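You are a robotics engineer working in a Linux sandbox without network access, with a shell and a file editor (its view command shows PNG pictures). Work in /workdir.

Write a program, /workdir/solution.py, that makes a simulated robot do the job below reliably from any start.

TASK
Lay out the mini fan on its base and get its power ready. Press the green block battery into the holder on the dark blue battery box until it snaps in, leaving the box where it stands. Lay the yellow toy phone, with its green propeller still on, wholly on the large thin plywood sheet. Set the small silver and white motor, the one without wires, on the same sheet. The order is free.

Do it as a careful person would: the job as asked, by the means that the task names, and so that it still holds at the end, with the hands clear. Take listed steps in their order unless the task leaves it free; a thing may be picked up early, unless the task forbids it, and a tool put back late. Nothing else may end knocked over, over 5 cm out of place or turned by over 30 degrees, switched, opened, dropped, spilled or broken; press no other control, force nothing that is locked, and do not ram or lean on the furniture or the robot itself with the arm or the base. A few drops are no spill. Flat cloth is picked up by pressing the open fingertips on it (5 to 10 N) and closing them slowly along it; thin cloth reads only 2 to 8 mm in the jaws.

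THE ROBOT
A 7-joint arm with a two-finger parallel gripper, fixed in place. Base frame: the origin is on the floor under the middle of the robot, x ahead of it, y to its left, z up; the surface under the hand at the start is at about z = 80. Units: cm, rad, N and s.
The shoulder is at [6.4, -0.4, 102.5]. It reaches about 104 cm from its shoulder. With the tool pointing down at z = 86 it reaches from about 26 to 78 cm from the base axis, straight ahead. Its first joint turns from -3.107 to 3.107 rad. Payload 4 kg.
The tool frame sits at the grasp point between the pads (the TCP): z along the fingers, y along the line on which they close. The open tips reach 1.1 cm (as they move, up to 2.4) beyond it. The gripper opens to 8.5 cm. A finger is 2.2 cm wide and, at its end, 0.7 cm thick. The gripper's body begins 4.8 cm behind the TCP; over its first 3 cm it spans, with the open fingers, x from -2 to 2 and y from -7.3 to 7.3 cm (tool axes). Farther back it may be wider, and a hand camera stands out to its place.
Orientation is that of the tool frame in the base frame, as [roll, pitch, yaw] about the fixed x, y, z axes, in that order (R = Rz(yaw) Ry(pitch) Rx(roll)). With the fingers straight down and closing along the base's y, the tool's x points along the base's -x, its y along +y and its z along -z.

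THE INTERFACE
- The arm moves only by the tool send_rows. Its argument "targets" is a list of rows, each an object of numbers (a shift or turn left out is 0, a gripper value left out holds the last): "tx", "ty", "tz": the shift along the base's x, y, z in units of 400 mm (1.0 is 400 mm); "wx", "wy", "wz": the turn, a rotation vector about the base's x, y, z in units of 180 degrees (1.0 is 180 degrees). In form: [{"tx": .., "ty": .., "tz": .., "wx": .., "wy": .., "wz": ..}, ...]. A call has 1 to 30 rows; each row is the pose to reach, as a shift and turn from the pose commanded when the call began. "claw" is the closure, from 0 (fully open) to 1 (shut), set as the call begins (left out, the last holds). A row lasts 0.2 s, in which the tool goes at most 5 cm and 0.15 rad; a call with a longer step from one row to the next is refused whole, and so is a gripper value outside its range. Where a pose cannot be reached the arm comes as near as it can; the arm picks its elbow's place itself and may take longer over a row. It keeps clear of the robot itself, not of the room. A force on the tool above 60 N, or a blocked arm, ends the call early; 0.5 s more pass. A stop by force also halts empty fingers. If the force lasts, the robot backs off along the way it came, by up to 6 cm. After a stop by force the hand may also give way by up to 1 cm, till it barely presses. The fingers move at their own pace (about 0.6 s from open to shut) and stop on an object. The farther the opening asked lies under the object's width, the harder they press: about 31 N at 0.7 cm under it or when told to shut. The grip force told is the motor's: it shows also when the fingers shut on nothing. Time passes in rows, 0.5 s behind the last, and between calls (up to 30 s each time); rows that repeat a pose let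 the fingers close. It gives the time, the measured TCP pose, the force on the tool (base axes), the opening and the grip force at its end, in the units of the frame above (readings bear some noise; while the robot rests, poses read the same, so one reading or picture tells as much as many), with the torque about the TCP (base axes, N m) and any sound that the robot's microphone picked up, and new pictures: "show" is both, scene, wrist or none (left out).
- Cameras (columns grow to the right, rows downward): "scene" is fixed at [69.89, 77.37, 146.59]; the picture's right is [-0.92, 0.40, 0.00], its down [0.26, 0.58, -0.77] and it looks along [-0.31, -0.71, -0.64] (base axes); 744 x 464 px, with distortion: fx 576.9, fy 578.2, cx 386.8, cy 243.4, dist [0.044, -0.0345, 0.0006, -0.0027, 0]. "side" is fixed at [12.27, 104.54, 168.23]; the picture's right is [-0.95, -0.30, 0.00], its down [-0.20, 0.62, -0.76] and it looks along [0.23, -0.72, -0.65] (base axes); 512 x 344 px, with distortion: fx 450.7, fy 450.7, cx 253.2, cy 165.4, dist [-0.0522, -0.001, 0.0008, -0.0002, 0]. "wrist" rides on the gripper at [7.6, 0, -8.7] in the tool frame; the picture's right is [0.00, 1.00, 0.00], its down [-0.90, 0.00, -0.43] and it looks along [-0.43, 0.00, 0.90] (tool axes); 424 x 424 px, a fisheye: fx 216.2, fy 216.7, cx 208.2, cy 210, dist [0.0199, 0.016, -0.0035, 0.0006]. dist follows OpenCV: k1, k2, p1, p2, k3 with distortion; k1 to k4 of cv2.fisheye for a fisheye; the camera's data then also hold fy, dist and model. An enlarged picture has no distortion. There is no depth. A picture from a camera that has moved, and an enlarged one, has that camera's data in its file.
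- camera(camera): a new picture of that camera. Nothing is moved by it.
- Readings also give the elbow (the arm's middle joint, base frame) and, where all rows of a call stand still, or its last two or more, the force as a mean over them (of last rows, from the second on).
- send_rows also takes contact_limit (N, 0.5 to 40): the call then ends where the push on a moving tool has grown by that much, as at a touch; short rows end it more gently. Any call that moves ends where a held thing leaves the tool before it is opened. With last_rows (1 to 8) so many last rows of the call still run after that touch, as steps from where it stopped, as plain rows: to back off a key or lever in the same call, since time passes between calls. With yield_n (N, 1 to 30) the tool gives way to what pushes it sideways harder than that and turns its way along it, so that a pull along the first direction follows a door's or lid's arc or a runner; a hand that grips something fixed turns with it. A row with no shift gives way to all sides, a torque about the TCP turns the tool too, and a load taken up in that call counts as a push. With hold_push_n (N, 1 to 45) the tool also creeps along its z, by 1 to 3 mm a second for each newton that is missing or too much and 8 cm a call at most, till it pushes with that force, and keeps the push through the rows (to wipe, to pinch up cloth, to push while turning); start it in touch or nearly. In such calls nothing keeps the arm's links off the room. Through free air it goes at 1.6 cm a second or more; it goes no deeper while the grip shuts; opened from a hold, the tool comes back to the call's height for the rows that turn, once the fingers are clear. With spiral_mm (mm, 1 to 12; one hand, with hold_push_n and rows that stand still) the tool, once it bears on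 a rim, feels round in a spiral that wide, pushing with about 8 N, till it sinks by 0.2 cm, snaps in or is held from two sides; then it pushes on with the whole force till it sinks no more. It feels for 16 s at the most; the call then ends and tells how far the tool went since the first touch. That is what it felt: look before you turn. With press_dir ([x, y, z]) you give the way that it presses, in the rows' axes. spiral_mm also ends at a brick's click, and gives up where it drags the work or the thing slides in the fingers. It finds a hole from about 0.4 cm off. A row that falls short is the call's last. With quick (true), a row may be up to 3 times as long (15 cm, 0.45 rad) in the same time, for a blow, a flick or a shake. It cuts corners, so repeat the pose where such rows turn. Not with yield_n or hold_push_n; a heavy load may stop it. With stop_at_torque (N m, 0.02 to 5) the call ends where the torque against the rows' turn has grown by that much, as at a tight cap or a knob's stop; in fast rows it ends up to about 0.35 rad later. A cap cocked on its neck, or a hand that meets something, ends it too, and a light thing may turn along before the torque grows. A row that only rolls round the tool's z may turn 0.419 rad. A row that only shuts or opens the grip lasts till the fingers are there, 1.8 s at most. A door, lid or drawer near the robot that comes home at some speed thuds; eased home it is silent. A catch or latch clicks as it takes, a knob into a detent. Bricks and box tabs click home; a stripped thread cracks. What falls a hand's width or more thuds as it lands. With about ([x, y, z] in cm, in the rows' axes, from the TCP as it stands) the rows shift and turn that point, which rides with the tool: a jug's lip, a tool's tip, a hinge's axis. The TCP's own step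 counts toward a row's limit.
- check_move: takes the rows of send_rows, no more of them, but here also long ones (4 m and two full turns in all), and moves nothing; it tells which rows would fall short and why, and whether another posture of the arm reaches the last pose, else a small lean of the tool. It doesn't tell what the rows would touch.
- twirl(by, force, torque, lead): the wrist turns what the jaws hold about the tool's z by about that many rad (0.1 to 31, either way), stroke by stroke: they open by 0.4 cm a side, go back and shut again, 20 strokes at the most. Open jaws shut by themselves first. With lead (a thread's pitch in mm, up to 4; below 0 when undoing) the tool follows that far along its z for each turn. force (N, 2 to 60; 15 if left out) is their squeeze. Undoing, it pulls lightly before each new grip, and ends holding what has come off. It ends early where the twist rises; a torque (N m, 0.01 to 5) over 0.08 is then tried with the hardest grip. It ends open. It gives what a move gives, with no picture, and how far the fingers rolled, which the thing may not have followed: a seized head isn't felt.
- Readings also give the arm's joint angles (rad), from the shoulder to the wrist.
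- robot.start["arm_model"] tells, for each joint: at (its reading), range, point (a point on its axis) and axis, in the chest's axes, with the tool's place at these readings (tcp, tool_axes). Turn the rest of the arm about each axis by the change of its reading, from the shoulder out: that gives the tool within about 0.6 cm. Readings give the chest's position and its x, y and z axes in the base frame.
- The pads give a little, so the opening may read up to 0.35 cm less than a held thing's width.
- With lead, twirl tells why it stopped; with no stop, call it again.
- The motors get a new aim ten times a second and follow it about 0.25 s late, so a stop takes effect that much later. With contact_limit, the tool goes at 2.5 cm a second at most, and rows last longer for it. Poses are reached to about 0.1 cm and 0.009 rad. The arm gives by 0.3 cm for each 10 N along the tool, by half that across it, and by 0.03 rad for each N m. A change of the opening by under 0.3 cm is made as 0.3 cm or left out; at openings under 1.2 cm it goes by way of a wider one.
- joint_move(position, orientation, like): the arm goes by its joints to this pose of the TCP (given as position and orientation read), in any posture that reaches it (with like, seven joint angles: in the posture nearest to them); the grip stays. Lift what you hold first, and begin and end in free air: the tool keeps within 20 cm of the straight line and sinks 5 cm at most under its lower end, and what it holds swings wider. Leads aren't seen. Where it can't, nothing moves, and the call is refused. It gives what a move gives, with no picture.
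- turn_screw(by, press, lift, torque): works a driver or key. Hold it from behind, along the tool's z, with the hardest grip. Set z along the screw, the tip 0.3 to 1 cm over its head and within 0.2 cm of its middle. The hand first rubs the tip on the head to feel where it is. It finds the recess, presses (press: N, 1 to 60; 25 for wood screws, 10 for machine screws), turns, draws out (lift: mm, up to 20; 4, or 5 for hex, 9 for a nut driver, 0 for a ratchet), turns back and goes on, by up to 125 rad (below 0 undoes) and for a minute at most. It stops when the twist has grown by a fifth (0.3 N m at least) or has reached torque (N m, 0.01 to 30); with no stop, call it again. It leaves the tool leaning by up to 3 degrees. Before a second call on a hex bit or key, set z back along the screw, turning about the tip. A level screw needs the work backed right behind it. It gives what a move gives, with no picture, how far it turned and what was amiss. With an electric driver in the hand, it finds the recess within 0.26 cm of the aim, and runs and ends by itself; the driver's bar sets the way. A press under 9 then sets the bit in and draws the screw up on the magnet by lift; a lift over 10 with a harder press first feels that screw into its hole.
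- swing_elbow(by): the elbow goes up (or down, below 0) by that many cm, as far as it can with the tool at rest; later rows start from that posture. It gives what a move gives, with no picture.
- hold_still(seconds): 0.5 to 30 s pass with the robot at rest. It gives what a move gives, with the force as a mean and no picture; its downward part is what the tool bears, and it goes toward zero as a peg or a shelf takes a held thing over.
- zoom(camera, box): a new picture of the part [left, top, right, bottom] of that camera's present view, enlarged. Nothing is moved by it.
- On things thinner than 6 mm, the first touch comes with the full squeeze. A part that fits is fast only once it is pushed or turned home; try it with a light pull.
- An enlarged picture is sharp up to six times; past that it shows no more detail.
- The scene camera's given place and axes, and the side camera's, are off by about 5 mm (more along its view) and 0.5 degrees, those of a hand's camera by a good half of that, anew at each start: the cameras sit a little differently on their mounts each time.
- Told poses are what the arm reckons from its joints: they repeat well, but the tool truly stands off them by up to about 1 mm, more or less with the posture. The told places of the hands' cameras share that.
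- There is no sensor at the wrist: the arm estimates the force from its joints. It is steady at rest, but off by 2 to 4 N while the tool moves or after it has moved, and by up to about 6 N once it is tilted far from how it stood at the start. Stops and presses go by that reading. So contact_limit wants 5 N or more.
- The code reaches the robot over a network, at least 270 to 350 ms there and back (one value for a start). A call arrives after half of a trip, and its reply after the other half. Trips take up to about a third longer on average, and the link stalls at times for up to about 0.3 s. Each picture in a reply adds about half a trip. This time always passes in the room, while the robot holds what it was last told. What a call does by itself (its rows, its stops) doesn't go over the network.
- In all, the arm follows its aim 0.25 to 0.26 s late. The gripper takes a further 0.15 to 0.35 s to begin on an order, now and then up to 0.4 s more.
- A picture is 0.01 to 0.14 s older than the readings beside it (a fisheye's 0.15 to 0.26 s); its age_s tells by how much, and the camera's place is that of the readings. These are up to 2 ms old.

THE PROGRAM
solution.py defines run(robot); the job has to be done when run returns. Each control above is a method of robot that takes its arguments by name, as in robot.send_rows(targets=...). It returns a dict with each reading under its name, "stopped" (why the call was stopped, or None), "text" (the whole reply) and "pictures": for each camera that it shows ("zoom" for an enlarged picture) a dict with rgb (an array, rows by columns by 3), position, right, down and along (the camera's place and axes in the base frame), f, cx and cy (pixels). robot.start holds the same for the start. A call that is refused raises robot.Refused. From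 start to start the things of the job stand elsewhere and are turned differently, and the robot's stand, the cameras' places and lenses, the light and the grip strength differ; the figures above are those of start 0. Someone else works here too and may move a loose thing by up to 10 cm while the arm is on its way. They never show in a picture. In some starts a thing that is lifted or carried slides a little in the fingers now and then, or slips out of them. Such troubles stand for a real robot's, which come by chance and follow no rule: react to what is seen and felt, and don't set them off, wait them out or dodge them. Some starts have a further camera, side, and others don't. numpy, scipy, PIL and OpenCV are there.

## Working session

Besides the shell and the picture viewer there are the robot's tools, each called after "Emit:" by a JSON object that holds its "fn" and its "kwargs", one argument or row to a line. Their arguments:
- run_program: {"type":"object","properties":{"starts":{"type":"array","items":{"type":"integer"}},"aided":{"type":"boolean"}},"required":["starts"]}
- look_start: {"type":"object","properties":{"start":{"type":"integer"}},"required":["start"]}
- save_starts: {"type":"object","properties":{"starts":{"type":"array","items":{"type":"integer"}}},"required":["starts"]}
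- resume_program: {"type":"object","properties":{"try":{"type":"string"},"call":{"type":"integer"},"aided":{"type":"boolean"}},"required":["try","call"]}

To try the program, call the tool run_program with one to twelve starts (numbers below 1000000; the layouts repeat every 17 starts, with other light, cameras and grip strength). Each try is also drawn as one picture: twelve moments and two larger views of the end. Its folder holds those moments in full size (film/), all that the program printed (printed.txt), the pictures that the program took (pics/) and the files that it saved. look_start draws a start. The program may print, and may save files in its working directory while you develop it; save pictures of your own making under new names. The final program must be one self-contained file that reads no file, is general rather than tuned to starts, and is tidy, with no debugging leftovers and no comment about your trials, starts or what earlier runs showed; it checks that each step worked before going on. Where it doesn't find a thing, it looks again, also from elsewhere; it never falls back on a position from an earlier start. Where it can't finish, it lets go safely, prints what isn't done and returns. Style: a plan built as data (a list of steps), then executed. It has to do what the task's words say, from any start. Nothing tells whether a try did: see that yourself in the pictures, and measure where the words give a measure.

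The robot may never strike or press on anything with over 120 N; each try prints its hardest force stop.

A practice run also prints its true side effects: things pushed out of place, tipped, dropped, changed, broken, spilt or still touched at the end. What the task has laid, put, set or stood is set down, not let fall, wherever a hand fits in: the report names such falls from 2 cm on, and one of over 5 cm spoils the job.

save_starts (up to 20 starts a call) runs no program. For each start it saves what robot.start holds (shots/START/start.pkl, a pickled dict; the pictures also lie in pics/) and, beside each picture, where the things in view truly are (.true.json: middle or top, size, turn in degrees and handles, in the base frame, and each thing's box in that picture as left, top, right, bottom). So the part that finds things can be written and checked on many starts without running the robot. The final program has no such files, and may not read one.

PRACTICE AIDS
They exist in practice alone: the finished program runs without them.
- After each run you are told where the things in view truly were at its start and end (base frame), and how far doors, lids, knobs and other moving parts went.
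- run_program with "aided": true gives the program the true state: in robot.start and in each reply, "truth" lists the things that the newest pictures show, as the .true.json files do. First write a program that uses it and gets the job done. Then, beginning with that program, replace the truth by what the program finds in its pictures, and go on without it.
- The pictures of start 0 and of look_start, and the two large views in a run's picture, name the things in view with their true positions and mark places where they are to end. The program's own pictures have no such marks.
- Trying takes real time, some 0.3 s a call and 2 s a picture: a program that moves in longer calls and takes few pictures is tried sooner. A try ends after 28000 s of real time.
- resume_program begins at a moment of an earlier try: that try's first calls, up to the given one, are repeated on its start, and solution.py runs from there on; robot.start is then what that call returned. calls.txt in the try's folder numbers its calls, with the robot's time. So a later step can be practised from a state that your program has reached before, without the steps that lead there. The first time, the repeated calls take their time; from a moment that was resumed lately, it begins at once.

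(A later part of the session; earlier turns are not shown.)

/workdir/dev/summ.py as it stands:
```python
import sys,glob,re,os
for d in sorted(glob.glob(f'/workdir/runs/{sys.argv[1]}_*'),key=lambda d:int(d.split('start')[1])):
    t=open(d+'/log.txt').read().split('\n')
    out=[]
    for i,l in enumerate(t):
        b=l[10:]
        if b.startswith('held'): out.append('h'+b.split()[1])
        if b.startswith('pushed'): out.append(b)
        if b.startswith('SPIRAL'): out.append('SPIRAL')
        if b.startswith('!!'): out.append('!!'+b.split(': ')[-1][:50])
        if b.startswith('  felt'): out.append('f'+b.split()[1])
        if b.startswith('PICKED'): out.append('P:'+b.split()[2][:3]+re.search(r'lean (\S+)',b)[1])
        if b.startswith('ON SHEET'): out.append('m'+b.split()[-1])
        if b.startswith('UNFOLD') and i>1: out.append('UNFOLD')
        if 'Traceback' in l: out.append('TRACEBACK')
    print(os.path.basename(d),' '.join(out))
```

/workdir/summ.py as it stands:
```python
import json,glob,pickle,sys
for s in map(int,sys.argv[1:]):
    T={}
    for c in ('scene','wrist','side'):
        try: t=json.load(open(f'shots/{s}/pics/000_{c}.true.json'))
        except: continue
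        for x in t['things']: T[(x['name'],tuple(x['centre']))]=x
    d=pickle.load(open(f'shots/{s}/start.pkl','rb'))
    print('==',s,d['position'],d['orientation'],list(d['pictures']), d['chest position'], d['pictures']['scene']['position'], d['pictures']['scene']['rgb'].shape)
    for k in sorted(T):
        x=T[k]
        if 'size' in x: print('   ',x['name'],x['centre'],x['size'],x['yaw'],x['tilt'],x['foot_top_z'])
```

```bash
cd /workdir; ls src; cat src/f*.py src/g*.py
```

```text
a_head.py
b_view.py
c_find.py
d_battery.py
e_calib.py
f_arm.py
g_bench.py
h_hand.py
i_job.py


# --------------------------------------------------------------------------- the arm and its camera

CLEAR = 8.0  # an empty hand travels with all its parts this high over the table
CABINET_DEPTH = 17.0  # a wall cabinet hangs over so much of the back of the bench ...
CABINET_HEIGHT = 22.5  # ... this high over it
FINGERTIPS = np.array([[x, 0.0, TIP] for x in (-FINGER_HALF_WIDTH, FINGER_HALF_WIDTH)])
HAND = np.array(  # points on the gripper's body, its cameras and the wrist, in the tool's frame
    [[x, y, z] for x in (-2.0, 2.0) for y in (-7.3, 7.3) for z in (-4.8, -8.0)]
    + [[x, y, z] for x in (-6.5, 9.2) for y in (-2.0, 2.0) for z in (-8.0, -11.5)]
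    + [[9.0, y, z] for y in (-4.5, 4.5) for z in (-15.0, -19.0)]
    + [[4.8 * x, 4.8 * y, -z] for x, y in COMPASS[::5] for z in range(12, 37, 3)])


def best(options, complaint):
    """The choice with the lowest cost among (cost, choice); an infinite cost rules it out."""
    cost, choice = min(options, key=lambda option: option[0], default=(math.inf, None))
    if cost == math.inf:
        raise Setback(complaint)
    return choice


class Arm:
    """Moves the tool along straight lines, and knows which poses are within easy reach."""

    def __init__(self, robot):
        self.robot, self.reading = robot, robot.start
        model = robot.start["arm_model"]
        joints = np.array(model["point"])
        self.shoulder = robot.start["chest position"] + np.r_[joints[0, :2], joints[1, 2]]
        self.upper_arm, self.forearm, self.hand = np.linalg.norm(
            np.diff([joints[1], joints[3], joints[5], model["tcp"]], axis=0), axis=1)
        self.table = 80.0
        self.bench_back = math.inf
        self.sounds = ""
        self.aim = self.pose  # the pose last commanded, which the next rows start from

    def call(self, control, **arguments):
        try:
            reply = getattr(self.robot, control)(**arguments)
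        except self.robot.Refused as refusal:
            raise Setback(f"{control} was refused: {refusal}") from refusal
        self.reading = {**self.reading, **reply}
        self.sounds += str(reply.get("heard") or "")
        return reply

    @property
    def pose(self):
        return Frame(np.array(self.reading["position"], float),
                     Rotation.from_euler("xyz", self.reading["orientation"]).as_matrix())

    @property
    def opening(self):
        return self.reading["gripper_width"]

    @property
    def upward_force(self):
        return self.reading["wrist_force"][2]

    @property
    def strayed(self):
        """Whether the elbow or the wrist has drifted far from the posture that posture() describes."""
        joints = self.reading["joint angles"]
        return abs(joints[2]) > 1.1 or joints[5] < 0.0

    def posture(self, pose):
        """Reach and bearing of the wrist, its twist (0 at the joint's stop) and its bend, elbow up."""
        fingers = pose.axes[:, 2]
        span = pose.origin - self.hand * fingers - self.shoulder
        reach, bearing = np.linalg.norm(span), math.atan2(span[1], span[0])
        cosine = (reach ** 2 + self.forearm ** 2 - self.upper_arm ** 2) / (2 * reach * self.forearm)
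        slope = math.asin(span[2] / reach) - math.acos(np.clip(cosine, -1.0, 1.0))
        forearm = about_z(bearing) @ [math.cos(slope), 0.0, math.sin(slope)] @ pose.axes
        return reach, bearing, math.atan2(-forearm[1], -forearm[0]) % math.tau, math.acos(forearm[2])

    def strain(self, pose):
        """0 for an easy pose, more near a limit of the arm or the room, infinite beyond one."""
        reach, _, twist, bend = self.posture(pose)
        x, _, z = pose.outward(HAND).T
        to_cabinet = np.maximum(self.bench_back - CABINET_DEPTH - x, self.table + CABINET_HEIGHT - z)
        slack = np.array([(self.upper_arm + self.forearm - 1.2 - reach) / 5.0, (reach - 26.0) / 6.0,
                          (abs(wrap(twist)) - 0.17) / 0.4, (2.0 - bend) / 0.3,
                          (z.min() - self.table - 1.0) / 4.0, to_cabinet.min() / 3.0])
        return math.inf if slack.min() < 0 else float(np.sum((1 - np.minimum(slack, 1)) ** 2))

    def effort(self, pose):
        """A small cost for the turn that it takes to come to the pose."""
        return 0.05 * abs(self.posture(pose)[2] - self.posture(self.pose)[2])

    def cleared(self, pose):
        """The pose, raised if need be so that the hand passes over all things on the bench."""
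        lowest = pose.outward(np.vstack([HAND, FINGERTIPS]))[:, 2].min()
        return pose.moved(max(self.table + CLEAR - lowest, 0.0) * UP)

    def line(self, start, goal, step=4.0):
        """The rows' poses from start to goal, turning the way that avoids the wrist's stop."""
        _, old_bearing, old_twist, _ = self.posture(start)
        _, new_bearing, new_twist, _ = self.posture(goal)
        about = new_twist - old_twist + new_bearing - old_bearing
        spin = wrap(goal.yaw - start.yaw)
        if abs(spin) > 0.3:
            spin = about + wrap(spin - about)
        tilt = Rotation.from_matrix((about_z(spin) @ start.axes).T @ goal.axes).as_rotvec()
        rows = math.ceil(max(start.distance(goal) / step, (abs(spin) + np.linalg.norm(tilt)) / 0.14, 1))
        return [Frame(start.origin + share * (goal.origin - start.origin),
                      about_z(share * spin) @ start.axes @ Rotation.from_rotvec(share * tilt).as_matrix())
                for share in np.linspace(0.0, 1.0, rows + 1)[1:]]

    def route(self, goal, step=4.0):
        """A line to the goal, or if that is too hard a detour that turns at an easy distance."""
        start = self.pose

        def drawn_in(pose, radius):
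            outward = (pose.origin - self.shoulder) * [1.0, 1.0, 0.0]
            return pose.moved(radius * unit(outward) - outward)

        def through(*stops):
            return [pose for leg in itertools.pairwise([start, *stops, goal]) for pose in self.line(*leg, step)]

        routes = [through()] + [through(drawn_in(start, radius), drawn_in(goal, radius)) for radius in (56, 46)]
        return min(routes, key=lambda poses: (sum(self.strain(pose) == math.inf for pose in poses), len(poses)))

    def follow(self, poses, **options):
        """Sends the poses as rows; tells why the arm stopped early, or None."""
        for first in range(0, len(poses), 20):
            part = poses[first:first + 20]
            rows = [np.r_[(pose.origin - self.aim.origin) / 40.0,
                          Rotation.from_matrix(pose.axes @ self.aim.axes.T).as_rotvec() / math.pi] for pose in part]
            stopped = self.call("send_rows", **options, targets=[
                dict(zip(("tx", "ty", "tz", "wx", "wy", "wz"), row.tolist())) for row in rows])["stopped"]
            gap, turn = self.pose.distance(part[-1]), self.pose.angle(part[-1])
            arrived = not stopped and gap < 0.25 and turn < 0.02
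            self.aim = part[-1].toward(self.pose, 0.3) if arrived else self.pose
            if stopped or gap > 1.5 or turn > 0.1:
                return stopped or "the arm fell short of its goal"
        return None

    def trace(self, poses):
        """Moves through free air along the poses."""
        stopped = self.follow(poses)
        if stopped:
            raise Setback(stopped)

    def go(self, goal, step=4.0):
        self.trace(self.route(goal, step))

    def shift(self, offset, step=2.0, **options):
        return self.follow(self.line(self.aim, self.aim.moved(offset), step), **options)

    def feel_down(self, height, step, force=6.0):
        """Lowers the TCP to the height or until it meets the force; tells how far it stayed above."""
        self.shift((height - self.aim.origin[2]) * UP, step, contact_limit=force)
        return self.pose.origin[2] - height

    def touch(self, height, force):
        """Feels for something that is expected at the height of the TCP; tells how much higher it is."""
        return self.feel_down(height - 1.2, 0.15, force) - 1.2

    def feel_for_hole(self, force):
        """Feels round on a rim in a small spiral, and pushes down with the force once it sinks."""
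        self.call("send_rows", targets=[{}] * 10, hold_push_n=force, spiral_mm=4.0, press_dir=[0.0, 0.0, -1.0])
        self.aim = self.pose

    def rise(self):
        climb = self.cleared(self.pose).origin - self.pose.origin
        if climb[2] > 0.5:
            self.shift(climb)

    def travel(self, goal):
        self.rise()
        self.go(goal)

    def set_opening(self, opening):
        claw = float(np.clip(1.0 - opening / FULL_OPENING, 0.0, 1.0))
        self.call("send_rows", targets=[{}] * 3, claw=claw)

    def unfold(self, goals):
        """Goes by the joints to the first goal with a way there, into the posture of posture()."""
        for goal in goals:
            _, bearing, twist, _ = self.posture(goal)
            with suppress(Setback):
                self.call("joint_move", position=goal.origin.tolist(),
                          orientation=Rotation.from_matrix(goal.axes).as_euler("xyz").tolist(),
                          like=[bearing, 0.45, 0.0, 1.15, 0.0, 1.55, twist - math.pi])
                self.aim = self.pose
                return


class Camera:
    """The hand's camera."""

    def __init__(self, arm):
        self.arm = arm
        self.mount = np.zeros(6)
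        self.first = self.view_of("wrist")
        self.offset = self.first.tool.inward(self.first.camera.origin)

    def view_of(self, name):
        return View(self.arm.reading["pictures"][name], self.arm.pose, self.arm.opening, self.mount)

    def wide_view(self):
        self.arm.call("camera", camera="wrist")
        return self.view_of("wrist")

    def close_view(self, point, radius):
        """An enlarged picture of what lies within the radius of the point."""
        local = self.arm.pose.inward(point)
        size = np.array(self.first.picture["rgb"].shape[1::-1])
        half = self.first.lens[0][0] * math.atan(radius / np.linalg.norm(local - self.offset))
        half = int(np.clip(half, 30, 0.4 * size.min()))
        middle = np.clip(self.first.project(self.first.tool.outward(local)), half, size - half).astype(int)
        self.arm.call("zoom", camera="wrist", box=np.r_[middle - half, middle + half].tolist())
        return self.view_of("zoom")

    def aimed(self, point, heading, lean, distance, tilt):
        """The tool's pose from which the camera sees the point at this distance and tilt."""
        eye = point + distance * about_z(heading) @ [-math.sin(tilt), 0.0, math.cos(tilt)]
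        pose = Frame.tool(eye, heading, lean)
        return self.arm.cleared(pose.moved(-pose.axes @ self.offset))

    def vantage(self, point, distance, tilt, from_elsewhere):
        """An easy pose for a look at the point, if asked from another side than the present one."""
        arm = self.arm
        options = []
        for turn in np.linspace(0.0, math.tau, 16, endpoint=False):
            for lean in (0.0, 0.15, 0.3, 0.5, 0.7, -0.2):
                pose = self.aimed(point, arm.pose.yaw + turn, lean, distance, tilt + 0.7 * lean)
                same_side = from_elsewhere and math.cos(turn) > 0.2
                options.append((arm.strain(pose) + arm.effort(pose) + abs(lean) + same_side, pose))
        return best(options, "there is no pose from which to look")


# --------------------------------------------------------------------------- keeping track of things

OVERVIEWS = (  # TCP and heading of poses that show the whole bench, and others for a second look
    [((54, -12, 112), 0.2), ((52, 25, 112), 0.8), ((35, 49, 111), 1.35)],
    [((28, 56, 106), 2.2), ((50, 40, 106), 2.0), ((58, 8, 106), 1.5), ((44, -18, 106), 1.0)])


def margin_on(sheet, thing, frame):
    """How far the thing's outline keeps inside the edges of the sheet."""
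    corners = sheet.inward(frame.outward(thing.corners))[:, :2]
    return float((np.array(SHEET.size[:2]) / 2 - np.abs(corners)).min())


def distance_to(thing, frame, points):
    """How far the nearest of the points lies from the thing, seen from above."""
    local = frame.inward(points)[..., :2]
    nearest = np.clip(local, thing.corners[0, :2], thing.corners[-1, :2])
    return float(np.linalg.norm(local - nearest, axis=-1).min())


class Bench:
    """Where the things were last seen, and how to find them again."""

    def __init__(self, arm, camera):
        self.arm, self.camera = arm, camera
        self.places = {}
        self.overview = []
        self.last_view = None
        self.missed = False  # whether the last look failed
        self.calibrated = False

    def unfold_arm(self):
        """Brings the empty arm into its usual posture, high over the bench."""
        goals = [Frame.tool(*pose) for pose in OVERVIEWS[0][:2]]
        if self.arm.pose.origin[2] < self.arm.table + 25.0:
            with suppress(Setback):
                self.arm.travel(goals[0])
        self.arm.unfold(2 * goals)

    def look_round(self, overview):
        views = []
        for origin, heading in overview:
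            self.arm.travel(Frame.tool(origin, heading))
            views.append(self.camera.wide_view())
        self.overview = views

    def bare_mat(self, points):
        """For each point, whether any picture of the overview shows bare mat there."""
        return np.any([view.shows(points) & (view.sample(view.tints["mat"], points) > 0.5)
                       for view in self.overview], axis=0)

    def free_spot(self, radius):
        """The middle of a bare piece of the mat within easy reach."""
        points = grid(40.0, 0.5) + [50.0, 0.0, self.arm.table]
        room = 0.5 * cv2.distanceTransform(self.bare_mat(points).astype(np.uint8), cv2.DIST_L2, 5)
        costs = np.linalg.norm(points[..., :2] - [42.0, 0.0], axis=-1) + 10 * np.maximum(radius - room, 0)
        return points[np.unravel_index(costs.argmin(), costs.shape)]

    def survey(self):
        """Takes the overview, finds the back of the bench and calibrates the camera on the felt."""
        arm, camera = self.arm, self.camera
        self.unfold_arm()
        self.look_round(OVERVIEWS[0])
        points = grid(50.0, 0.5) + [75.0, 0.0, arm.table]
        mat = points[0, self.bare_mat(points).sum(axis=0) > 20, 0]
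        if not len(mat):
            raise Setback("the mat on the bench was not seen")
        arm.bench_back = mat.max()
        spot = self.free_spot(6.5)
        bearing = math.atan2(*(spot - arm.shoulder)[1::-1])
        views = []
        for twist, *aim in ((0.4, 0.0, 22, 0.2), (0.4, 0.4, 30, 0.55), (1.9, 0.0, 30, 0.4),
                            (3.4, 0.0, 21, 0.0), (3.4, -0.45, 26, 0.0), (1.9, -0.4, 23, -0.15)):
            arm.travel(camera.aimed(spot, bearing + twist, *aim))
            views.append(camera.close_view(spot, 6.5))
        camera.mount, arm.table = calibration(views, spot)
        self.overview = [replace(view, mount=camera.mount) for view in self.overview]
        self.calibrated = True

    def crowding(self, tool):
        """A cost for those parts of a slanting hand that hang low over other things."""
        parts = tool.outward(HAND)
        low = parts[parts[:, 2] < self.arm.table + 5.5] * [1.0, 1.0, 0.0] + self.arm.table * UP
        if not len(low):
            return 0.0
        return 12.0 * float(np.mean(~self.bare_mat(low[:, None] + grid(2.0, 1.0).reshape(-1, 3))))

    def is_over(self, thing, point, within=0.5):
        return thing in self.places and distance_to(thing, self.places[thing], point) < within

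    def looks(self, thing, near):
        """The ways in which the thing may show at this place."""
        if thing is MOTOR and self.is_over(SHEET, near, 1.5):
            return MOTOR, MOTOR_ON_SHEET
        return {PHONE: (PHONE, PHONE_ON_EDGE), BOX: (BOX_PRINT,)}.get(thing, (thing,))

    def sight(self, thing, near, half=3.0):
        """Looks for the thing near a point from where the hand is; gives its frame or None."""
        table = self.arm.table
        ground = table + SHEET.size[2] * (thing is not SHEET and self.is_over(SHEET, near))
        near = np.r_[near[:2], ground + thing.level]
        view = self.last_view = self.camera.close_view(near, thing.radius + half)
        if thing is BATTERY:
            fits = [loose_battery_fit(view, near, ground)]
            if self.is_over(BOX, near, half):
                score, frame = loose_battery_fit(view, near, table + BOX.size[2])
                fits.append((score * self.is_over(BOX, frame.origin, 1.0), frame))
        else:
            fits = []
            for look in self.looks(thing, near):
                higher = (look.level - thing.level) * UP
                score, frame = outline_fit(look, view, near + higher, half)
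                fits.append((score, frame.moved(-higher)))
        score, frame = max(fits, key=lambda fit: fit[0])
        known = thing in self.places and self.places[thing].distance(frame) < 1.0
        self.missed = score < thing.sure * (0.7 if known else 1.0)
        if self.missed:
            return None
        self.places[thing] = frame
        return frame

    def inspect(self, thing, near):
        """Goes for a close look at the point; gives the thing's frame or None."""
        tilt = 0.4 if thing is BATTERY else 0.15 + 0.15 * self.missed
        self.arm.travel(self.camera.vantage(near, 16.0 + 1.1 * thing.radius, tilt, self.missed))
        return self.sight(thing, near)

    def leads(self, thing, views, half):
        """The likeliest places of the thing within reach in these wide pictures, the best first."""
        found = [sighting for view in views for sighting in sightings(
            thing, view, np.r_[view.tool.origin[:2], self.arm.table + thing.level], half, count=4)]
        spots = []
        for score, frame in sorted(found, key=lambda sighting: -sighting[0]):
            spot = frame.origin
            within = np.linalg.norm(spot - self.arm.shoulder) < 92 and 18 < spot[0] < self.arm.bench_back - 10
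            if score > 0.7 * thing.sure and within and all(np.linalg.norm(spot - seen) > 3 for seen in spots):
                spots.append(spot)
        return spots[:3]

    def places_to_try(self, thing):
        if thing in self.places:
            yield self.places[thing].origin
        else:
            yield from self.leads(thing, self.overview, 40.0)[:1]
        yield from self.leads(thing, [self.camera.wide_view()], 25.0)[:2]
        for overview in OVERVIEWS:
            self.look_round(overview)
            yield from self.leads(thing, self.overview, 40.0)

    def find(self, thing):
        """The thing's frame from a close look: where it was, round about there, or anywhere."""
        for spot in self.places_to_try(thing):
            with suppress(Setback):
                if self.inspect(thing, spot):
                    return self.places[thing]
        raise Setback(f"the {thing.name} was not found")
```

```bash
cd /workdir; cat src/h*.py src/i*.py
```

```text
# --------------------------------------------------------------------------- picking up and setting down

GAP = 0.7  # between an open pad and the thing
GIVE = 0.03  # how far the arm yields for each newton
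SLIDE = 2.2  # how far a load may have slid down between the fingers
LEANS = (0.0, -0.17, 0.17, -0.35, 0.35)


@dataclass(frozen=True)
class Grasp:
    tool: Frame
    width: float
    cost: float
    blind: bool = False  # on the way there the camera is too low for a good look

    @classmethod
    def at(cls, contact, tip_height, heading, lean, width, cost=0.0):
        """The pads on both sides of the contact point, their lowest corner at tip_height."""
        tool = Frame.tool(contact, heading, lean)
        depth = (contact[2] - tip_height - FINGER_HALF_WIDTH * abs(math.sin(lean))) / math.cos(lean)
        return cls(tool.moved((depth - TIP) * tool.axes[:, 2]), width, cost + 2.0 * abs(lean))

    def clutter(self, view, harmless):
        """The share of the room for the open fingertips in which the view shows none of these tints."""
        along, aside = np.meshgrid(np.linspace(-1.4, 1.4, 9), np.linspace(0.5, GAP + 1.0, 6) + self.width / 2)
        finger = np.stack([along, aside, np.zeros_like(along)], axis=-1)
        between = Frame.level(self.tool.outward([0.0, 0.0, TIP]) + 0.4 * UP, self.tool.yaw)
        points = between.outward(np.concatenate([finger, -finger]))
        other = 1.0 - np.max([view.sample(view.tints[tint], points) for tint in harmless], axis=0)
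        return float(np.mean(other * view.shows(points)))


@dataclass(frozen=True)
class Load:
    """A thing in the hand."""
    thing: Thing
    hold: Frame  # the thing's frame in the tool's
    width: float
    source: Frame  # the tool's pose where it was picked up


class Hand:
    """Picks things up, carries them low over the bench and sets them down."""

    def __init__(self, arm, bench):
        self.arm, self.bench = arm, bench
        self.load = None
        self.failed = []  # the tool's poses in grasps that did not work

    def difficulty(self, tool, approach):
        """The cost of bringing the tool to a pose by way of the approach's pose."""
        arm = self.arm
        cost = arm.strain(tool) + arm.strain(approach(tool)) + arm.effort(tool)
        return cost + self.bench.crowding(tool) if cost < math.inf else cost

    def choose_goal(self, hold, goals, approach):
        """The cost and the tool's pose for the easiest of the thing's (cost, frame) goals."""
        grip, cheapest = hold.inverse(), (math.inf, None)
        for cost, goal in sorted(goals, key=lambda goal: goal[0]):
            if cost >= cheapest[0]:
                break
            cost += self.difficulty(goal @ grip, approach)
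            if cost < cheapest[0]:
                cheapest = (cost, goal @ grip)
        return cheapest

    def goal(self, goals, approach):
        """The tool's pose with the load at the easiest of its goals."""
        return best([self.choose_goal(self.load.hold, goals, approach)],
                    f"no place for the {self.load.thing.name} is within reach")

    def choose_grasp(self, frame, grasps, goals, approach):
        def failures(tool):
            """How often the fingers failed at about this place, closing along the same line."""
            return sum(tool.distance(other) < 3.0 and abs(tool.axes[:, 1] @ other.axes[:, 1]) > 0.9
                       for other in self.failed)

        options = [(grasp.cost + 4.0 * failures(grasp.tool) + self.difficulty(grasp.tool, self.arm.cleared), grasp)
                   for grasp in grasps]
        return best(((cost + self.choose_goal(grasp.tool.inverse() @ frame, goals, approach)[0], grasp)
                     for cost, grasp in options if cost < math.inf), "no grasp is within reach")

    def close_in(self, thing, grasps_of, goals, approach):
        """Brings the open fingers just over the thing, checking its place on the way; gives the grasp."""
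        arm, bench = self.arm, self.bench
        frame = bench.places[thing]
        for _ in range(4):
            grasp = self.choose_grasp(frame, grasps_of(frame), goals, approach)
            arm.rise()
            for height in (arm.cleared(grasp.tool).origin[2] - grasp.tool.origin[2], 3.2):
                arm.go(grasp.tool.moved(height * UP))
                frame = frame if grasp.blind else bench.sight(thing, frame.origin)
                if not frame:
                    raise Setback(f"the {thing.name} is no longer where it was")
                planned = grasp.tool
                grasp = min(grasps_of(frame), key=lambda new: new.tool.distance(planned) + 10 * new.tool.angle(planned))
                if grasp.tool.distance(planned) > 0.8 or grasp.tool.angle(planned) > 0.2:
                    break
            else:
                arm.set_opening(grasp.width + 2 * GAP)
                arm.go(grasp.tool.moved(3.0 * UP))
                return grasp
        raise Setback(f"the {thing.name} does not keep its place")

    def pick(self, thing, grasps_of, goals, approach):
        """Grips the thing, last seen a moment ago, in a way that also suits one of its goals."""
        arm = self.arm
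        grasp = self.close_in(thing, grasps_of, goals, approach)
        if all(arm.feel_down(grasp.tool.origin[2], 0.4, force) > 0.25 for force in (6.0, 9.0)):
            self.failed.append(grasp.tool)
            raise Setback(f"the fingers met something beside the {thing.name}")
        arm.set_opening(0.0)
        widths = [grasp.width] if thing is BATTERY else thing.size[1:]  # the others may lie on either side
        if min(abs(arm.opening - width) for width in widths) > 0.45:
            self.failed.append(grasp.tool)
            raise Setback(f"the fingers did not close on the {thing.name}")
        frame = self.bench.places[thing]
        twist = wrap(arm.pose.yaw - grasp.tool.yaw)
        hold = arm.pose.inverse() @ replace(frame, axes=about_z(twist) @ frame.axes)
        self.load = Load(thing, hold.moved([0.0, -hold.origin[1], 0.0]), arm.opening, arm.pose)

    @property
    def holding(self):
        return self.load is not None and abs(self.arm.opening - self.load.width) < 0.5

    def check_load(self):
        if not self.holding:
            raise Setback(f"the {self.load.thing.name} slipped out of the fingers")

    def overhang(self, tool):
        """The share of the ground round the load, with the tool at this pose, that other things take."""
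        bench, spot = self.bench, tool.outward(self.load.hold.origin)
        if bench.is_over(SHEET, spot):
            return float(any(bench.is_over(other, spot, 3.0) for other in {PHONE, MOTOR} - {self.load.thing}))
        return float(np.mean(~bench.bare_mat(np.r_[spot[:2], self.arm.table] + grid(3.0, 1.0))))

    def way(self, goal):
        """The poses toward the goal, bowed aside if the load then passes over fewer things."""
        arm = self.arm
        straight = arm.route(goal, step=2.5)
        swell = np.outer(np.sin(np.linspace(0.0, math.pi, len(straight) + 1)[1:]),
                         np.cross(UP, goal.origin - arm.pose.origin))
        options = []
        for bow in (0.0, -0.15, 0.15, -0.3, 0.3):
            poses = [pose.moved(bow * aside) for pose, aside in zip(straight, swell)]
            costs = [self.overhang(pose) + 0.1 * min(arm.strain(pose), 1000.0) for pose in poses]
            options.append((np.mean(costs) + 0.1 * abs(bow), poses))
        return best(options, "there is no way to carry the load")

    def lift(self, height):
        if height > 0.2:
            self.arm.go(self.arm.pose.moved(height * UP), step=2.5)
            self.check_load()

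    def carry(self, goal):
        """Lifts the load and takes it over the goal, no higher than the way there needs."""
        arm, load = self.arm, self.load
        climb = goal.origin[2] - arm.pose.origin[2]
        self.lift(climb)
        way = self.way(goal.moved(max(-climb, 0.0) * UP))
        tall = [self.bench.places[thing].origin for thing in (BOX, BATTERY)
                if load.thing is not BATTERY and thing in self.bench.places]
        if tall and any(distance_to(load.thing, pose @ load.hold, np.array(tall)) < 5.5 for pose in way):
            self.lift(3.5)
            way = [pose.moved(3.5 * UP) for pose in way]
        arm.trace(way)
        self.check_load()

    def release(self, gap=GAP):
        """Takes any push off the load, opens the fingers and lifts the hand clear."""
        arm, load = self.arm, self.load
        if arm.upward_force > 7.0:
            arm.shift(GIVE * (arm.upward_force - 3.0) * UP)
        self.bench.places[load.thing] = arm.pose @ load.hold
        arm.set_opening(load.width + 2 * gap)
        self.load = None
        arm.rise()
        arm.set_opening(FULL_OPENING)

    def set_down(self, goal):
        """Lowers the load from over the goal until it rests, and lets go."""
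        arm = self.arm
        arm.go(goal.moved(SLIDE * UP))
        above = arm.feel_down(goal.origin[2] - 0.9, 0.2) - 0.9
        if above > 0.25 and self.holding:  # an early touch is only believed when it is felt again
            above = arm.feel_down(goal.origin[2] - 0.9, 0.15) - 0.9
        self.check_load()
        if above > SLIDE - 0.2:
            raise Setback(f"something is in the way under the {self.load.thing.name}")
        self.release()

    def recover(self):
        """Puts a load back where it came from, or notes where it was lost, and clears the hand."""
        arm = self.arm
        if self.holding:
            with suppress(Setback):
                self.carry(self.load.source.moved(4.2 * UP))
                self.set_down(self.load.source)
        if self.holding:
            arm.feel_down(arm.table + TIP, 0.3, 8.0)
            self.release()
        if self.load:
            self.bench.places[self.load.thing] = arm.pose @ self.load.hold
            self.load = None
        elif arm.opening > 0.5:
            arm.set_opening(arm.opening + GAP)
        arm.rise()
        arm.set_opening(FULL_OPENING)


# --------------------------------------------------------------------------- the job

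WELL = np.array([0.0, 1.15, 0.0])  # the holder's mouth in the frame of the box's top
WELL_DEPTH = 1.23  # how far the battery's foot is under the top when it has snapped in
ON_CATCH, ON_RIM = 0.5, 0.95  # how much higher it stands before the snap, and if it has missed
HOVER = WELL_DEPTH + SLIDE
FIRM_HOLD = 1.15  # after a longer slide the pads hold too little of the battery to push it home


def seats(box):
    """The battery's two frames when it is home in the holder."""
    return [(0.0, box @ Frame.level(WELL + (BATTERY_FOOT - WELL_DEPTH) * UP, turn)) for turn in (0.0, math.pi)]


def past_the_well(tool):
    """From the tool's pose with the battery home: one from which the camera sees the box's print."""
    return tool.moved(about_z(tool.yaw) @ [3.5, 0.0, HOVER])


def over(tool):
    return tool.moved(3.0 * UP)


class Job:
    def __init__(self, robot):
        self.arm = Arm(robot)
        self.camera = Camera(self.arm)
        self.bench = Bench(self.arm, self.camera)
        self.hand = Hand(self.arm, self.bench)
        self.snapped = False

    # ---- the battery

    def work_on_battery(self):
        """Does what the battery needs next, according to where it is found."""
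        bench = self.bench
        if BATTERY in bench.places and bench.is_over(BOX, bench.places[BATTERY].origin, 1.5):
            box = bench.inspect(BOX, bench.places[BOX].origin)  # no search: the battery may hide its print
        else:
            box = bench.find(BOX)
        if box and self.battery_in_holder(box):
            self.press_battery()
        elif is_upright(bench.find(BATTERY)):
            self.insert_battery()
        else:
            self.stand_battery_up()

    def battery_in_holder(self, box):
        (_, seat), _ = seats(box)
        shape = Silhouette(self.bench.last_view, seat.origin)
        for height in (0.0, ON_CATCH, ON_RIM):
            expected = seat.moved(height * UP)
            score, battery = shape.fit(expected.moved, np.zeros(3), np.array([0.5, 0.5, 0.02]), seat.origin[2])
            if score > BATTERY.sure and battery.distance(expected) < 0.6:
                self.bench.places[BATTERY] = battery
                return True
        return False

    def upright_grasps(self, battery):
        foot = battery.origin[2] - BATTERY_FOOT
        grasps = [Grasp.at(np.r_[battery.origin[:2], foot + 3.7], foot + 2.35, battery.yaw + quarter * math.pi / 2,
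                           lean, BATTERY.size[(quarter + 1) % 2], 0.0 if quarter % 2 else 0.4)
                  for quarter in range(4) for lean in (*LEANS, -0.52, 0.52, 0.65, 0.8)]
        return self.with_clutter(grasps, 2.0, ["teal"])

    def fallen_grasps(self, battery):
        """Grasps across the lying battery that suit standing it up, and others that can only move it."""
        heading = math.atan2(*-battery.axes[1::-1, 2])
        width, height = BATTERY.size[1::-1] if abs(battery.axes[2, 0]) > 0.7 else BATTERY.size[:2]
        length, tip_height = BATTERY.size[2] + TERMINAL_LENGTH, battery.origin[2] - height / 2 + 0.25
        grasps = [Grasp.at(battery.outward([0.0, 0.0, shift]), tip_height, heading + turn, lean, width,
                           0.2 * abs(shift - 0.5))
                  for turn, lean in ((0, 0.0), (0, 0.5), (0, 0.6), (math.pi, 0.0), (math.pi, -0.8), (math.pi, -0.95))
                  for shift in (0.5, 1.2, -0.3)]
        grasps += [Grasp.at(battery.outward([0.0, 0.0, -TERMINAL_LENGTH / 2]), tip_height,
                            heading + quarter * math.pi / 2, lean, length if quarter % 2 else width, 1.0)
                   for quarter in range(4) for lean in (0.0, -0.5, 0.5, -0.8, 0.8, -1.0)]
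        on_box = battery.origin[2] > self.arm.table + BOX.size[2]
        return self.with_clutter([replace(grasp, blind=abs(grasp.tool.lean) > 0.3) for grasp in grasps],
                                 14.0, ["teal", "navy"] if on_box else ["teal"])

    def with_clutter(self, grasps, weight, harmless):
        return [replace(grasp, cost=grasp.cost + weight * grasp.clutter(self.bench.last_view, ["mat", *harmless]))
                for grasp in grasps]

    def stand_battery_up(self):
        """Stands the fallen battery on its terminals or, failing that, lays it where this is easier."""
        hand, spot, battery = self.hand, self.bench.free_spot(7.0), self.bench.find(BATTERY)
        if is_upright(battery):
            return
        reluctance = 6.0 if np.linalg.norm(battery.origin - spot) > 4.0 else 30.0
        goals = [(0.0, resting(UPRIGHT, spot[2], [*spot[:2], yaw])) for yaw in np.arange(16) * math.pi / 8]
        goals += [(reluctance, resting(stance, spot[2], [*spot[:2], math.pi + turn]))
                  for stance in (ON_FACE, ON_EDGE, ON_EDGE @ about_z(math.pi)) for turn in (-0.8, 0.0, 0.8)]
        hand.pick(BATTERY, self.fallen_grasps, goals, over)
        goal = hand.goal(goals, over)
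        hand.carry(over(goal))
        hand.set_down(goal)

    def insert_battery(self):
        arm, bench, hand = self.arm, self.bench, self.hand
        hand.pick(BATTERY, self.upright_grasps, seats(bench.places[BOX]), past_the_well)
        self.check_hold(doubt=(0.5, 0.3, 0.01))
        home = self.aim_battery().origin[2]
        arm.sounds = ""
        on_rim = all(arm.touch(home, force) > ON_CATCH + 0.1 for force in (7.0, 12.0))
        hand.check_load()
        if on_rim:
            arm.feel_for_hole(12.0)
        self.push_until_snap((16.0, 28.0))
        above = arm.touch(home, 6.0)  # backing off from the push, the hand may have lifted the box
        hand.check_load()
        if not self.snapped and above > (ON_CATCH + ON_RIM) / 2:
            raise Setback("the battery did not find the holder")
        hand.release(gap=0.4)

    def check_hold(self, doubt):
        """Looks how the battery sits in the fingers."""
        load = self.hand.load
        view = self.camera.close_view(self.arm.pose.outward(load.hold.origin) - 1.5 * UP, 3.3)
        score, hold = held_battery_fit(view, load.hold, doubt)
        if score < BATTERY.sure:
            raise Setback("the battery sits askew in the fingers")
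        if hold.distance(load.hold) > FIRM_HOLD:
            raise Setback("the battery has slid in the fingers and needs a new grip")
        self.hand.load = replace(load, hold=hold)

    def home_pose(self):
        return self.hand.goal(seats(self.bench.places[BOX]), past_the_well)

    def aim_battery(self):
        """Brings the battery right over the holder; gives the tool's pose with the battery home."""
        arm, bench, hand = self.arm, self.bench, self.hand
        for _ in range(3):
            before = bench.places[BOX]
            hand.carry(past_the_well(self.home_pose()))
            box = bench.sight(BOX, before.origin, 2.0)
            if not box:
                raise Setback("the battery box is no longer where it was")
            if box.distance(before) < 0.7:
                break
        arm.go(self.home_pose().moved(HOVER * UP))
        hand.check_load()
        self.check_hold(doubt=(0.01, 0.05, 1.0))
        home = self.home_pose()
        arm.go(home.moved((WELL_DEPTH + 0.9) * UP))
        return home

    def push_until_snap(self, forces):
        """From the touch, pushes down with each of the forces in turn, until the snap is heard."""
        lowest = self.arm.pose.origin[2] - ON_CATCH - 0.3
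        for force in forces:
            if "snap" not in self.arm.sounds:
                self.arm.feel_down(lowest - GIVE * force, 0.15, force)
        self.snapped = "snap" in self.arm.sounds

    def press_battery(self):
        """Presses on the top of the battery in the holder with the shut fingertips."""
        arm = self.arm
        (_, seat), _ = seats(self.bench.places[BOX])
        top = seat.origin + BATTERY.size[2] / 2 * UP
        poses = [Grasp.at(top, top[2], seat.yaw + quarter * math.pi / 2, lean, 0.0).tool
                 for quarter in range(4) for lean in (0.0, 0.17, 0.35, 0.52, 0.65, 0.8)]
        home = best(((self.hand.difficulty(pose, over) + 2.0 * pose.lean, pose) for pose in poses),
                    "the battery's top is out of reach")
        arm.travel(over(home))
        arm.set_opening(0.0)
        arm.go(home.moved(1.8 * UP))
        arm.sounds = ""
        above = arm.touch(home.origin[2], 7.0)
        self.push_until_snap((20.0, 32.0, 40.0))
        self.snapped = self.snapped or -0.35 < above < ON_CATCH / 3  # then it was home already
        arm.shift(3.0 * UP)
        arm.set_opening(FULL_OPENING)
        if not self.snapped and above > (ON_CATCH + ON_RIM) / 2 and is_upright(self.bench.find(BATTERY)):
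            self.insert_battery()

    # ---- the phone and the motor

    def lies_on_sheet(self, thing):
        """Looks closely where the thing was left and where else the sheet seems to bear it."""
        bench = self.bench
        sheet = bench.find(SHEET)
        look = MOTOR_ON_SHEET if thing is MOTOR else thing
        score, seen = outline_fit(look, bench.last_view, sheet.origin + thing.level * UP, 10.0)
        for lead in (bench.places.get(thing), seen if score > 0.6 * thing.sure else None):
            if lead and margin_on(sheet, thing, lead) > 0.0 and bench.inspect(thing, lead.origin):
                return margin_on(sheet, thing, bench.places[thing]) > 0.4
        return False

    def spots_on_sheet(self, thing):
        """The (cost, frame) of places on the sheet, well inside it and apart from the other thing."""
        places = self.bench.places
        sheet, other = places[SHEET], MOTOR if thing is PHONE else PHONE
        if thing is PHONE:
            middle = Frame.level([-sum(PHONE.span[:2]) / 2, 0.0, 0.0])
            choices = [(0.3 * abs(abs(y) - 2.8) + abs(x) / 4 + abs(skew), Frame.level([x, y, 0], turn + skew) @ middle)
                       for x in (-1, 0, 1) for y in (-3.6, -2.8, -1.5, 0, 1.5, 2.8, 3.6)
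                       for turn in (0, math.pi) for skew in (-0.3, 0, 0.3)]
        else:
            choices = [(0.0, Frame.level([x, y, 0], yaw)) for x in (-5, -2.5, 0, 2.5, 5) for y in (-4.6, -3.8, 3.8, 4.6)
                       for yaw in np.linspace(0, math.tau, 12, endpoint=False)]
        spots = []
        for cost, local in choices:
            frame = (sheet @ local).moved(thing.level * UP)
            margin, apart = margin_on(sheet, thing, frame), 9.0
            if other in places and self.bench.is_over(SHEET, places[other].origin):
                phone, motor = (frame, places[other]) if thing is PHONE else (places[other], frame)
                apart = distance_to(PHONE, phone, motor.origin)
            if margin > 1.0 and apart > 2.8:
                spots.append((cost + max(2.2 - margin, 0) ** 2 + max(4.2 - apart, 0) ** 2, frame))
        return spots

    def lying_grasps(self, thing, frame):
        shifts, tint = ((1.0, 2.2, -0.2), "yellow") if thing is PHONE else ((0.1,), "metal")
        grasps = [Grasp.at(frame.outward([shift, 0.0, 0.0]), frame.origin[2] - thing.level + 0.3,
                           frame.yaw + turn, lean, thing.size[1], 0.3 * abs(shift - shifts[0]))
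                  for shift in shifts for turn in (0.0, math.pi) for lean in LEANS]
        return self.with_clutter(grasps, 6.0, [tint])

    def lay_on_sheet(self, thing):
        bench, hand = self.bench, self.hand
        bench.find(thing)
        spots = self.spots_on_sheet(thing)
        hand.pick(thing, partial(self.lying_grasps, thing), spots, over)
        goal = hand.goal(spots, over)
        hand.carry(over(goal))
        view, points = self.camera.wide_view(), bench.places[SHEET].outward(grid(6.5, 0.5) * [1.4, 1.0, 1.0])
        if np.mean(view.sample(view.tints["mat"], points) * view.shows(points)) > 0.06:
            raise Setback("the sheet is no longer where it was")
        hand.set_down(goal)


# --------------------------------------------------------------------------- the plan

@dataclass(frozen=True)
class Step:
    name: str
    is_done: Callable
    do: Callable


PLAN = [
    Step("survey the bench and calibrate the camera",
         lambda job: job.bench.calibrated, lambda job: job.bench.survey()),
    Step("press the battery into the holder until it snaps in",
         lambda job: job.snapped, lambda job: job.work_on_battery()),
    Step("lay the phone on the sheet",
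         lambda job: job.lies_on_sheet(PHONE), lambda job: job.lay_on_sheet(PHONE)),
    Step("set the motor on the sheet",
         lambda job: job.lies_on_sheet(MOTOR), lambda job: job.lay_on_sheet(MOTOR)),
]
ATTEMPTS = 12


def carry_out(step, job):
    """Does the step until its check holds, or the attempts are used up; tells whether it holds."""
    for attempt in range(ATTEMPTS + 1):
        try:
            if job.arm.strayed and job.bench.calibrated:
                job.bench.unfold_arm()
            if step.is_done(job):
                return True
            if attempt < ATTEMPTS:
                step.do(job)
        except (Setback, ValueError, cv2.error) as setback:  # the last two come from unusable pictures
            print(f"Setback in '{step.name}': {setback}")
            with suppress(Setback):
                job.hand.recover()
    return False


def run(robot):
    job = Job(robot)
    for _ in range(2):  # the second pass makes sure that the later steps have undone nothing
        undone = [step for step in PLAN if not carry_out(step, job)]
    with suppress(Setback):
        job.arm.travel(Frame.tool(*OVERVIEWS[0][1]))
    for step in undone:
        print(f"Not done: {step.name}")
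```

```bash
cd /workdir; python dev/summ.py 025; ls runs/025_start2101 runs/025_start2107; cat dev/hook.py
```

```text
025_start2101 f-0.05 P:bat-0.52 h0.99 !!at -2.3 !!the block battery slipped out of the fingers f-0.01 P:bat-0.8 f0.98 f-0.06 P:bat0.65 h0.99 h0.99 !!the battery has slid in the fingers and needs a ne f3.08 f3.08 f4.71 f-0.0 P:bat0.52 h0.99 h0.97 f2.22 f2.22 SPIRAL f0.95 pushed True 86.83 f1.4
025_start2103 f-0.02 P:bat-0.0 h0.98 !!at 8.5 !!the block battery slipped out of the fingers f-0.04 P:bat0.5 f0.85 UNFOLD f0.01 P:bat-0.0 h0.99 h0.99 f1.57 f0.73 pushed True 86.11 f1.02
025_start2104 f0.02 P:bat-0.01 h0.99 !!at 8.5 !!the block battery slipped out of the fingers f-0.05 P:bat0.6 f0.89 f0.01 P:bat-0.0 h0.99 h0.99 f1.9 f1.46 pushed True 86.94 f1.16
025_start2107 f-0.01 P:bat-0.0 h0.99 !!at 0.6 !!the block battery slipped out of the fingers f-0.03 P:bat0.6 f0.84 f0.01 P:bat0.0 h0.98 h0.98 !!the battery has slid in the fingers and needs a ne f2.7 f2.7 f-0.01 P:bat-0.0 h0.98 !!the held thing left the tool; the commanded pose i f-0.01 P:bat0.6 f0.84 UNFOLD f-0.02 P:bat0.0 h0.98 !!the held thing left the tool; the commanded pose i f0.05 P:bat-0.0 h0.98 !!the held thing left the tool; the commanded pose i f0.05 P:bat0.6 !!the held thing left the tool; the commanded pose i UNFOLD f0.0 P:bat0.6 f0.99 UNFOLD f0.0 P:bat-0.0 h0.98 !!the held thing left the tool; the commanded pose i f-0.02 P:bat0.0 h0.97 h0.98 f1.25 pushed True 86.65 f1.25
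025_start2108 f-0.03 P:bat-0.0 h0.98 !!at 8.3 !!the block battery slipped out of the fingers f-0.04 P:bat-0.79 f0.85 f-0.02 P:bat0.0 h0.99 h0.99 f1.72 f0.73 pushed True 86.37 f1.17
025_start2109 f-0.05 P:bat-0.0 h0.99 !!at -3.0 !!the block battery slipped out of the fingers f2.64 f0.01 P:bat0.5 f0.83 f0.01 P:bat0.5 f0.89 UNFOLD f-0.0 P:bat0.0 h0.97 h0.99 f1.85 f1.44 f0.82 pushed True 86.22 f0.98
runs/025_start2101:
calls.txt
film
film.png
log.pkl
log.txt
pics
printed.txt
solution.py

runs/025_start2107:
calls.txt
film
film.png
log.pkl
log.txt
pics
printed.txt
solution.py


# ---- development hook
import pickle, time, traceback
LOG = dict(views=[], truth={}, t0=time.time())
NAMES = {"plywood sheet": "plywood sheet", "toy phone": "toy phone bottle", "spare motor": "spare motor",
         "battery box": "battery box", "block battery": "green"}
def _note(r):
    for t in r.get("truth") or []:
        n = t["name"]
        if n == "rechargeable block battery":
            others = LOG.setdefault("others", [])
            if "green" not in LOG["truth"] or LOG.get("t", 0) < 14:
                if t.get("tilt"): others.append(t["centre"]); continue
            if any(np.linalg.norm(np.subtract(t["centre"], o)) < 0.5 for o in others): continue
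            n = "green"
        LOG["truth"][n] = t
_F = open("log.txt", "w"); _print = print
def _log(*a): _print(f"[{LOG.get('n',0):3d} {LOG.get('t',0):3.0f}]", *a, file=_F, flush=True)
def print(*a, **k): _log("!!", *a); _print(*a, **k)
def _r(v, k=2): return np.round(np.asarray(v, float), k).tolist()
_call = Arm.call
def call(self, control, **kw):
    if "n" not in LOG: _note(self.robot.start)
    LOG["n"] = LOG.get("n", 0) + 1
    r = _call(self, control, **kw); _note(r); LOG["t"] = self.reading.get("time_s", 0)
    LOG.setdefault("joints", []).append(self.reading["joint angles"])
    if VERBOSE or r.get("stopped") or r.get("heard"):
        if control == "send_rows" and (VERBOSE or "contact_limit" not in kw or r.get("heard")):
            _log("   rows", len(kw["targets"]), _r(r["position"]), "F", _r(r["wrist_force"], 0), "w", r["gripper_width"], r.get("heard") or "", (r.get("stopped") or "")[:110])
    for name, pic in (r.get("pictures") or {}).items():
        LOG["views"].append(dict(n=LOG["n"], pic=pic, position=self.reading["position"], orientation=self.reading["orientation"], width=self.opening, truth=dict(LOG["truth"])))
    return r
Arm.call = call
def _err(thing, frame):
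    t = LOG["truth"].get(NAMES[thing.name])
    if not t: return ""
    return f"err {_r(frame.origin[:2] - t['centre'][:2])} yaw {math.degrees(wrap(2*(frame.yaw - math.radians(t['yaw'])))/2):.1f} tilt {t['tilt']}"
def _wrap(name, tell):
    f = globals()[name]
    def g(*a, **k):
        out = f(*a, **k); tell(out, *a)
        if LOG["views"]: LOG["views"][-1].setdefault("fits", []).append((name, getattr(a[0], "name", ""), out[0], out[1].origin, out[1].axes))
        return out
    globals()[name] = g
_wrap("outline_fit", lambda o, th, *a: _log("fit", th.name, round(o[0], 2), _r(o[1].origin, 1), round(o[1].yaw, 2), _err(th, o[1])))
_wrap("loose_battery_fit", lambda o, *a: _log("fit battery", round(o[0], 2), _r(o[1].origin, 1), "upright" if is_upright(o[1]) else "LYING", _err(BATTERY, o[1])))
_wrap("held_battery_fit", lambda o, v, h, d: _log("held", round(o[0], 2), _r(o[1].origin - h.origin), _err(BATTERY, v.tool @ o[1]), 'dz', round((v.tool @ o[1]).origin[2] - 0.18 - LOG['truth'].get('green', {'centre': [0,0,0]})['centre'][2], 2)))
def _method(cls, name, tell):
    f = getattr(cls, name)
    def g(self, *a, **k):
        out = f(self, *a, **k); tell(self, out, *a); return out
    setattr(cls, name, g)
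_method(Bench, "survey", lambda s, o: (LOG.update(mount=s.camera.mount, table=s.arm.table), _log("calib", _r(s.camera.mount, 3), round(s.arm.table, 2), "back", s.arm.bench_back)))
_method(Hand, "pick", lambda s, o, th, *a: _log("PICKED", th.name, _r(s.arm.pose.origin), "head", round(s.arm.pose.yaw, 2), "lean", round(s.arm.pose.lean, 2), "w", s.arm.opening, "F", s.arm.reading["gripper_force"]))
_method(Arm, "feel_down", lambda s, o, *a: _log("  felt", round(o, 2), "z", round(s.pose.origin[2], 2), "F", _r(s.reading["wrist_force"], 0), "stop" if s.reading["stopped"] else ""))
_method(Job, "push_until_snap", lambda s, o, *a: _log("pushed", s.snapped, round(s.arm.pose.origin[2], 2)))
_method(Bench, "unfold_arm", lambda s, o: _log("UNFOLD", _r(s.arm.reading["joint angles"], 1)))
_method(Job, "battery_in_holder", lambda s, o, b: _log("in holder", o))
_method(Silhouette, "fit", lambda s, o, f, g, *a: a and np.ndim(a[0]) == 1 and a[0][-1] == 0.02 and o[0] and _log("  seat fit", round(o[0], 2), _r(o[1].origin - f(g).origin)))
_method(Hand, "goal", lambda s, o, *a: _log("goal", _r(o.origin), "head", round(o.yaw, 2), "lean", round(o.lean, 2)))
def _lies(s, o, th):
    P = s.bench.places
    if o: _log("ON SHEET", th.name, "margin", round(margin_on(P[SHEET], th, P[th]), 2))
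_method(Job, "lies_on_sheet", _lies)
import os
_TEST = globals().get("TEST", "")
if "drop" in _TEST:
    _carry = Hand.carry
    def carry(self, goal):
        if self.load.thing is BATTERY and not LOG.get("dropped"):
            LOG["dropped"] = True
            rng = np.random.default_rng(int(1000 * abs(self.bench.places[BOX].origin[0])) + SEED)
            share = rng.uniform(0.3, 0.9); p = self.arm.pose
            self.arm.go(p.moved((goal.origin[2] - p.origin[2]) * UP), 2.5)
            w = self.way(goal); self.arm.trace(w[:max(1, int(share * len(w)))]); p = self.arm.pose
            self.arm.go(Frame(p.origin, Rotation.from_rotvec(0.25 * unit(np.r_[rng.normal(size=2), 0])).as_matrix() @ p.axes), 2.5)
            _log("DROP at", round(share, 2)); self.arm.set_opening(5.0); self.check_load()
        _carry(self, goal)
    Hand.carry = carry
if "lose" in _TEST:
    _carry2 = Hand.carry
    def carry2(self, goal):
        th = self.load.thing
        if th is not BATTERY and not LOG.get("lost" + th.name):
            LOG["lost" + th.name] = True
            rng = np.random.default_rng(int(1000 * abs(self.bench.places[SHEET].origin[0])) + SEED + len(th.name))
            p = self.arm.pose
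            self.arm.go(p.moved((goal.origin[2] - p.origin[2]) * UP), 2.5)
            route = self.arm.route(goal, 1.0)
            d = rng.uniform(0, 12); k = max([0] + [i for i, q in enumerate(route) if q.distance(goal) > d])
            self.arm.go(route[k], 2.5)
            p = self.arm.pose
            self.arm.go(Frame(p.origin, Rotation.from_rotvec(0.2 * unit(np.r_[rng.normal(size=2), 0])).as_matrix() @ p.axes), 2.5)
            _log("!! DROP: at", round(d, 1)); self.arm.set_opening(6.0); self.check_load()
        _carry2(self, goal)
    Hand.carry = carry2
if "onbox" in _TEST:
    _carry4 = Hand.carry
    def carry4(self, goal):
        if self.load.thing is BATTERY and not LOG.get("dropped"):
            LOG["dropped"] = True
            rng = np.random.default_rng(int(1000 * abs(self.bench.places[BOX].origin[0])) + SEED)
            p = self.arm.pose
            self.arm.go(p.moved((goal.origin[2] - p.origin[2]) * UP), 2.5)
            w = self.way(goal); d = rng.uniform(-3, 9)
            k = max([0] + [i for i, q in enumerate(w) if q.distance(goal) > d]); self.arm.trace(w[:k + 1]); p = self.arm.pose
            self.arm.go(Frame(p.origin, Rotation.from_rotvec(0.15 * unit(np.r_[rng.normal(size=2), 0])).as_matrix() @ p.axes), 2.5)
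            _log("!! DROP: at", round(d, 1)); self.arm.set_opening(5.0); self.check_load()
        _carry4(self, goal)
    Hand.carry = carry4
_carry3 = Hand.carry
def carry3(self, goal):
    try: _carry3(self, goal)
    finally:
        if self.arm.pose.origin[2] - goal.origin[2] > 1: _log("!! HIGH: high carry", self.load.thing.name)
Hand.carry = carry3
_way = Hand.way
def way(self, goal):
    t0 = time.process_time(); w = _way(self, goal); t1 = time.process_time(); st = self.arm.route(goal, 2.5)
    _log("WAY", self.load.thing.name, "rows", len(w), "bow", round(max(a.distance(b) for a, b in zip(w, st)), 1), "over", round(np.mean([self.overhang(p) for p in st]), 2), "->", round(np.mean([self.overhang(p) for p in w]), 2), "mid", _r(w[len(w) // 2].origin, 1), "cpu", round(t1 - t0, 2))
    return w
Hand.way = way
if "nobat" in _TEST: del PLAN[1]
if "soft" in _TEST:
    _push = Job.push_until_snap
    def push_until_snap(self, forces):
        _push(self, () if self.hand.load else forces)
    Job.push_until_snap = push_until_snap
if "off" in _TEST:
    _aim = Job.aim_battery
    def aim_battery(self):
        h = _aim(self); rng = np.random.default_rng(int(1000 * abs(self.bench.places[BOX].origin[0])) + SEED)
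        d = unit(np.r_[rng.normal(size=2), 0]) * rng.uniform(0.2, 0.45); _log("OFFSET", _r(d @ self.bench.places[BOX].axes)); self.arm.shift(d)
        return h
    Job.aim_battery = aim_battery
_method(Arm, "feel_for_hole", lambda s, o, *a: _log("SPIRAL", _r(s.pose.origin), s.reading["text"][:330].replace(chr(10), " ")))
if "only" in _TEST: del PLAN[2:]
if "stop" in _TEST:
    class Stop(Exception): pass
    def _stop(self):
        for _ in range(2): self.bench.missed = True; self.bench.inspect(BATTERY, self.bench.places[BATTERY].origin)
        raise Stop()
    Job.stand_battery_up = _stop
_run = run
def run(robot):
    try:
        _run(robot)
    except Exception as e:
        _log(traceback.format_exc()); _print("EXC", repr(e))
    _log("end; real", round(time.time() - LOG["t0"]))
    if SAVE: pickle.dump(LOG, open("log.pkl", "wb"))
```

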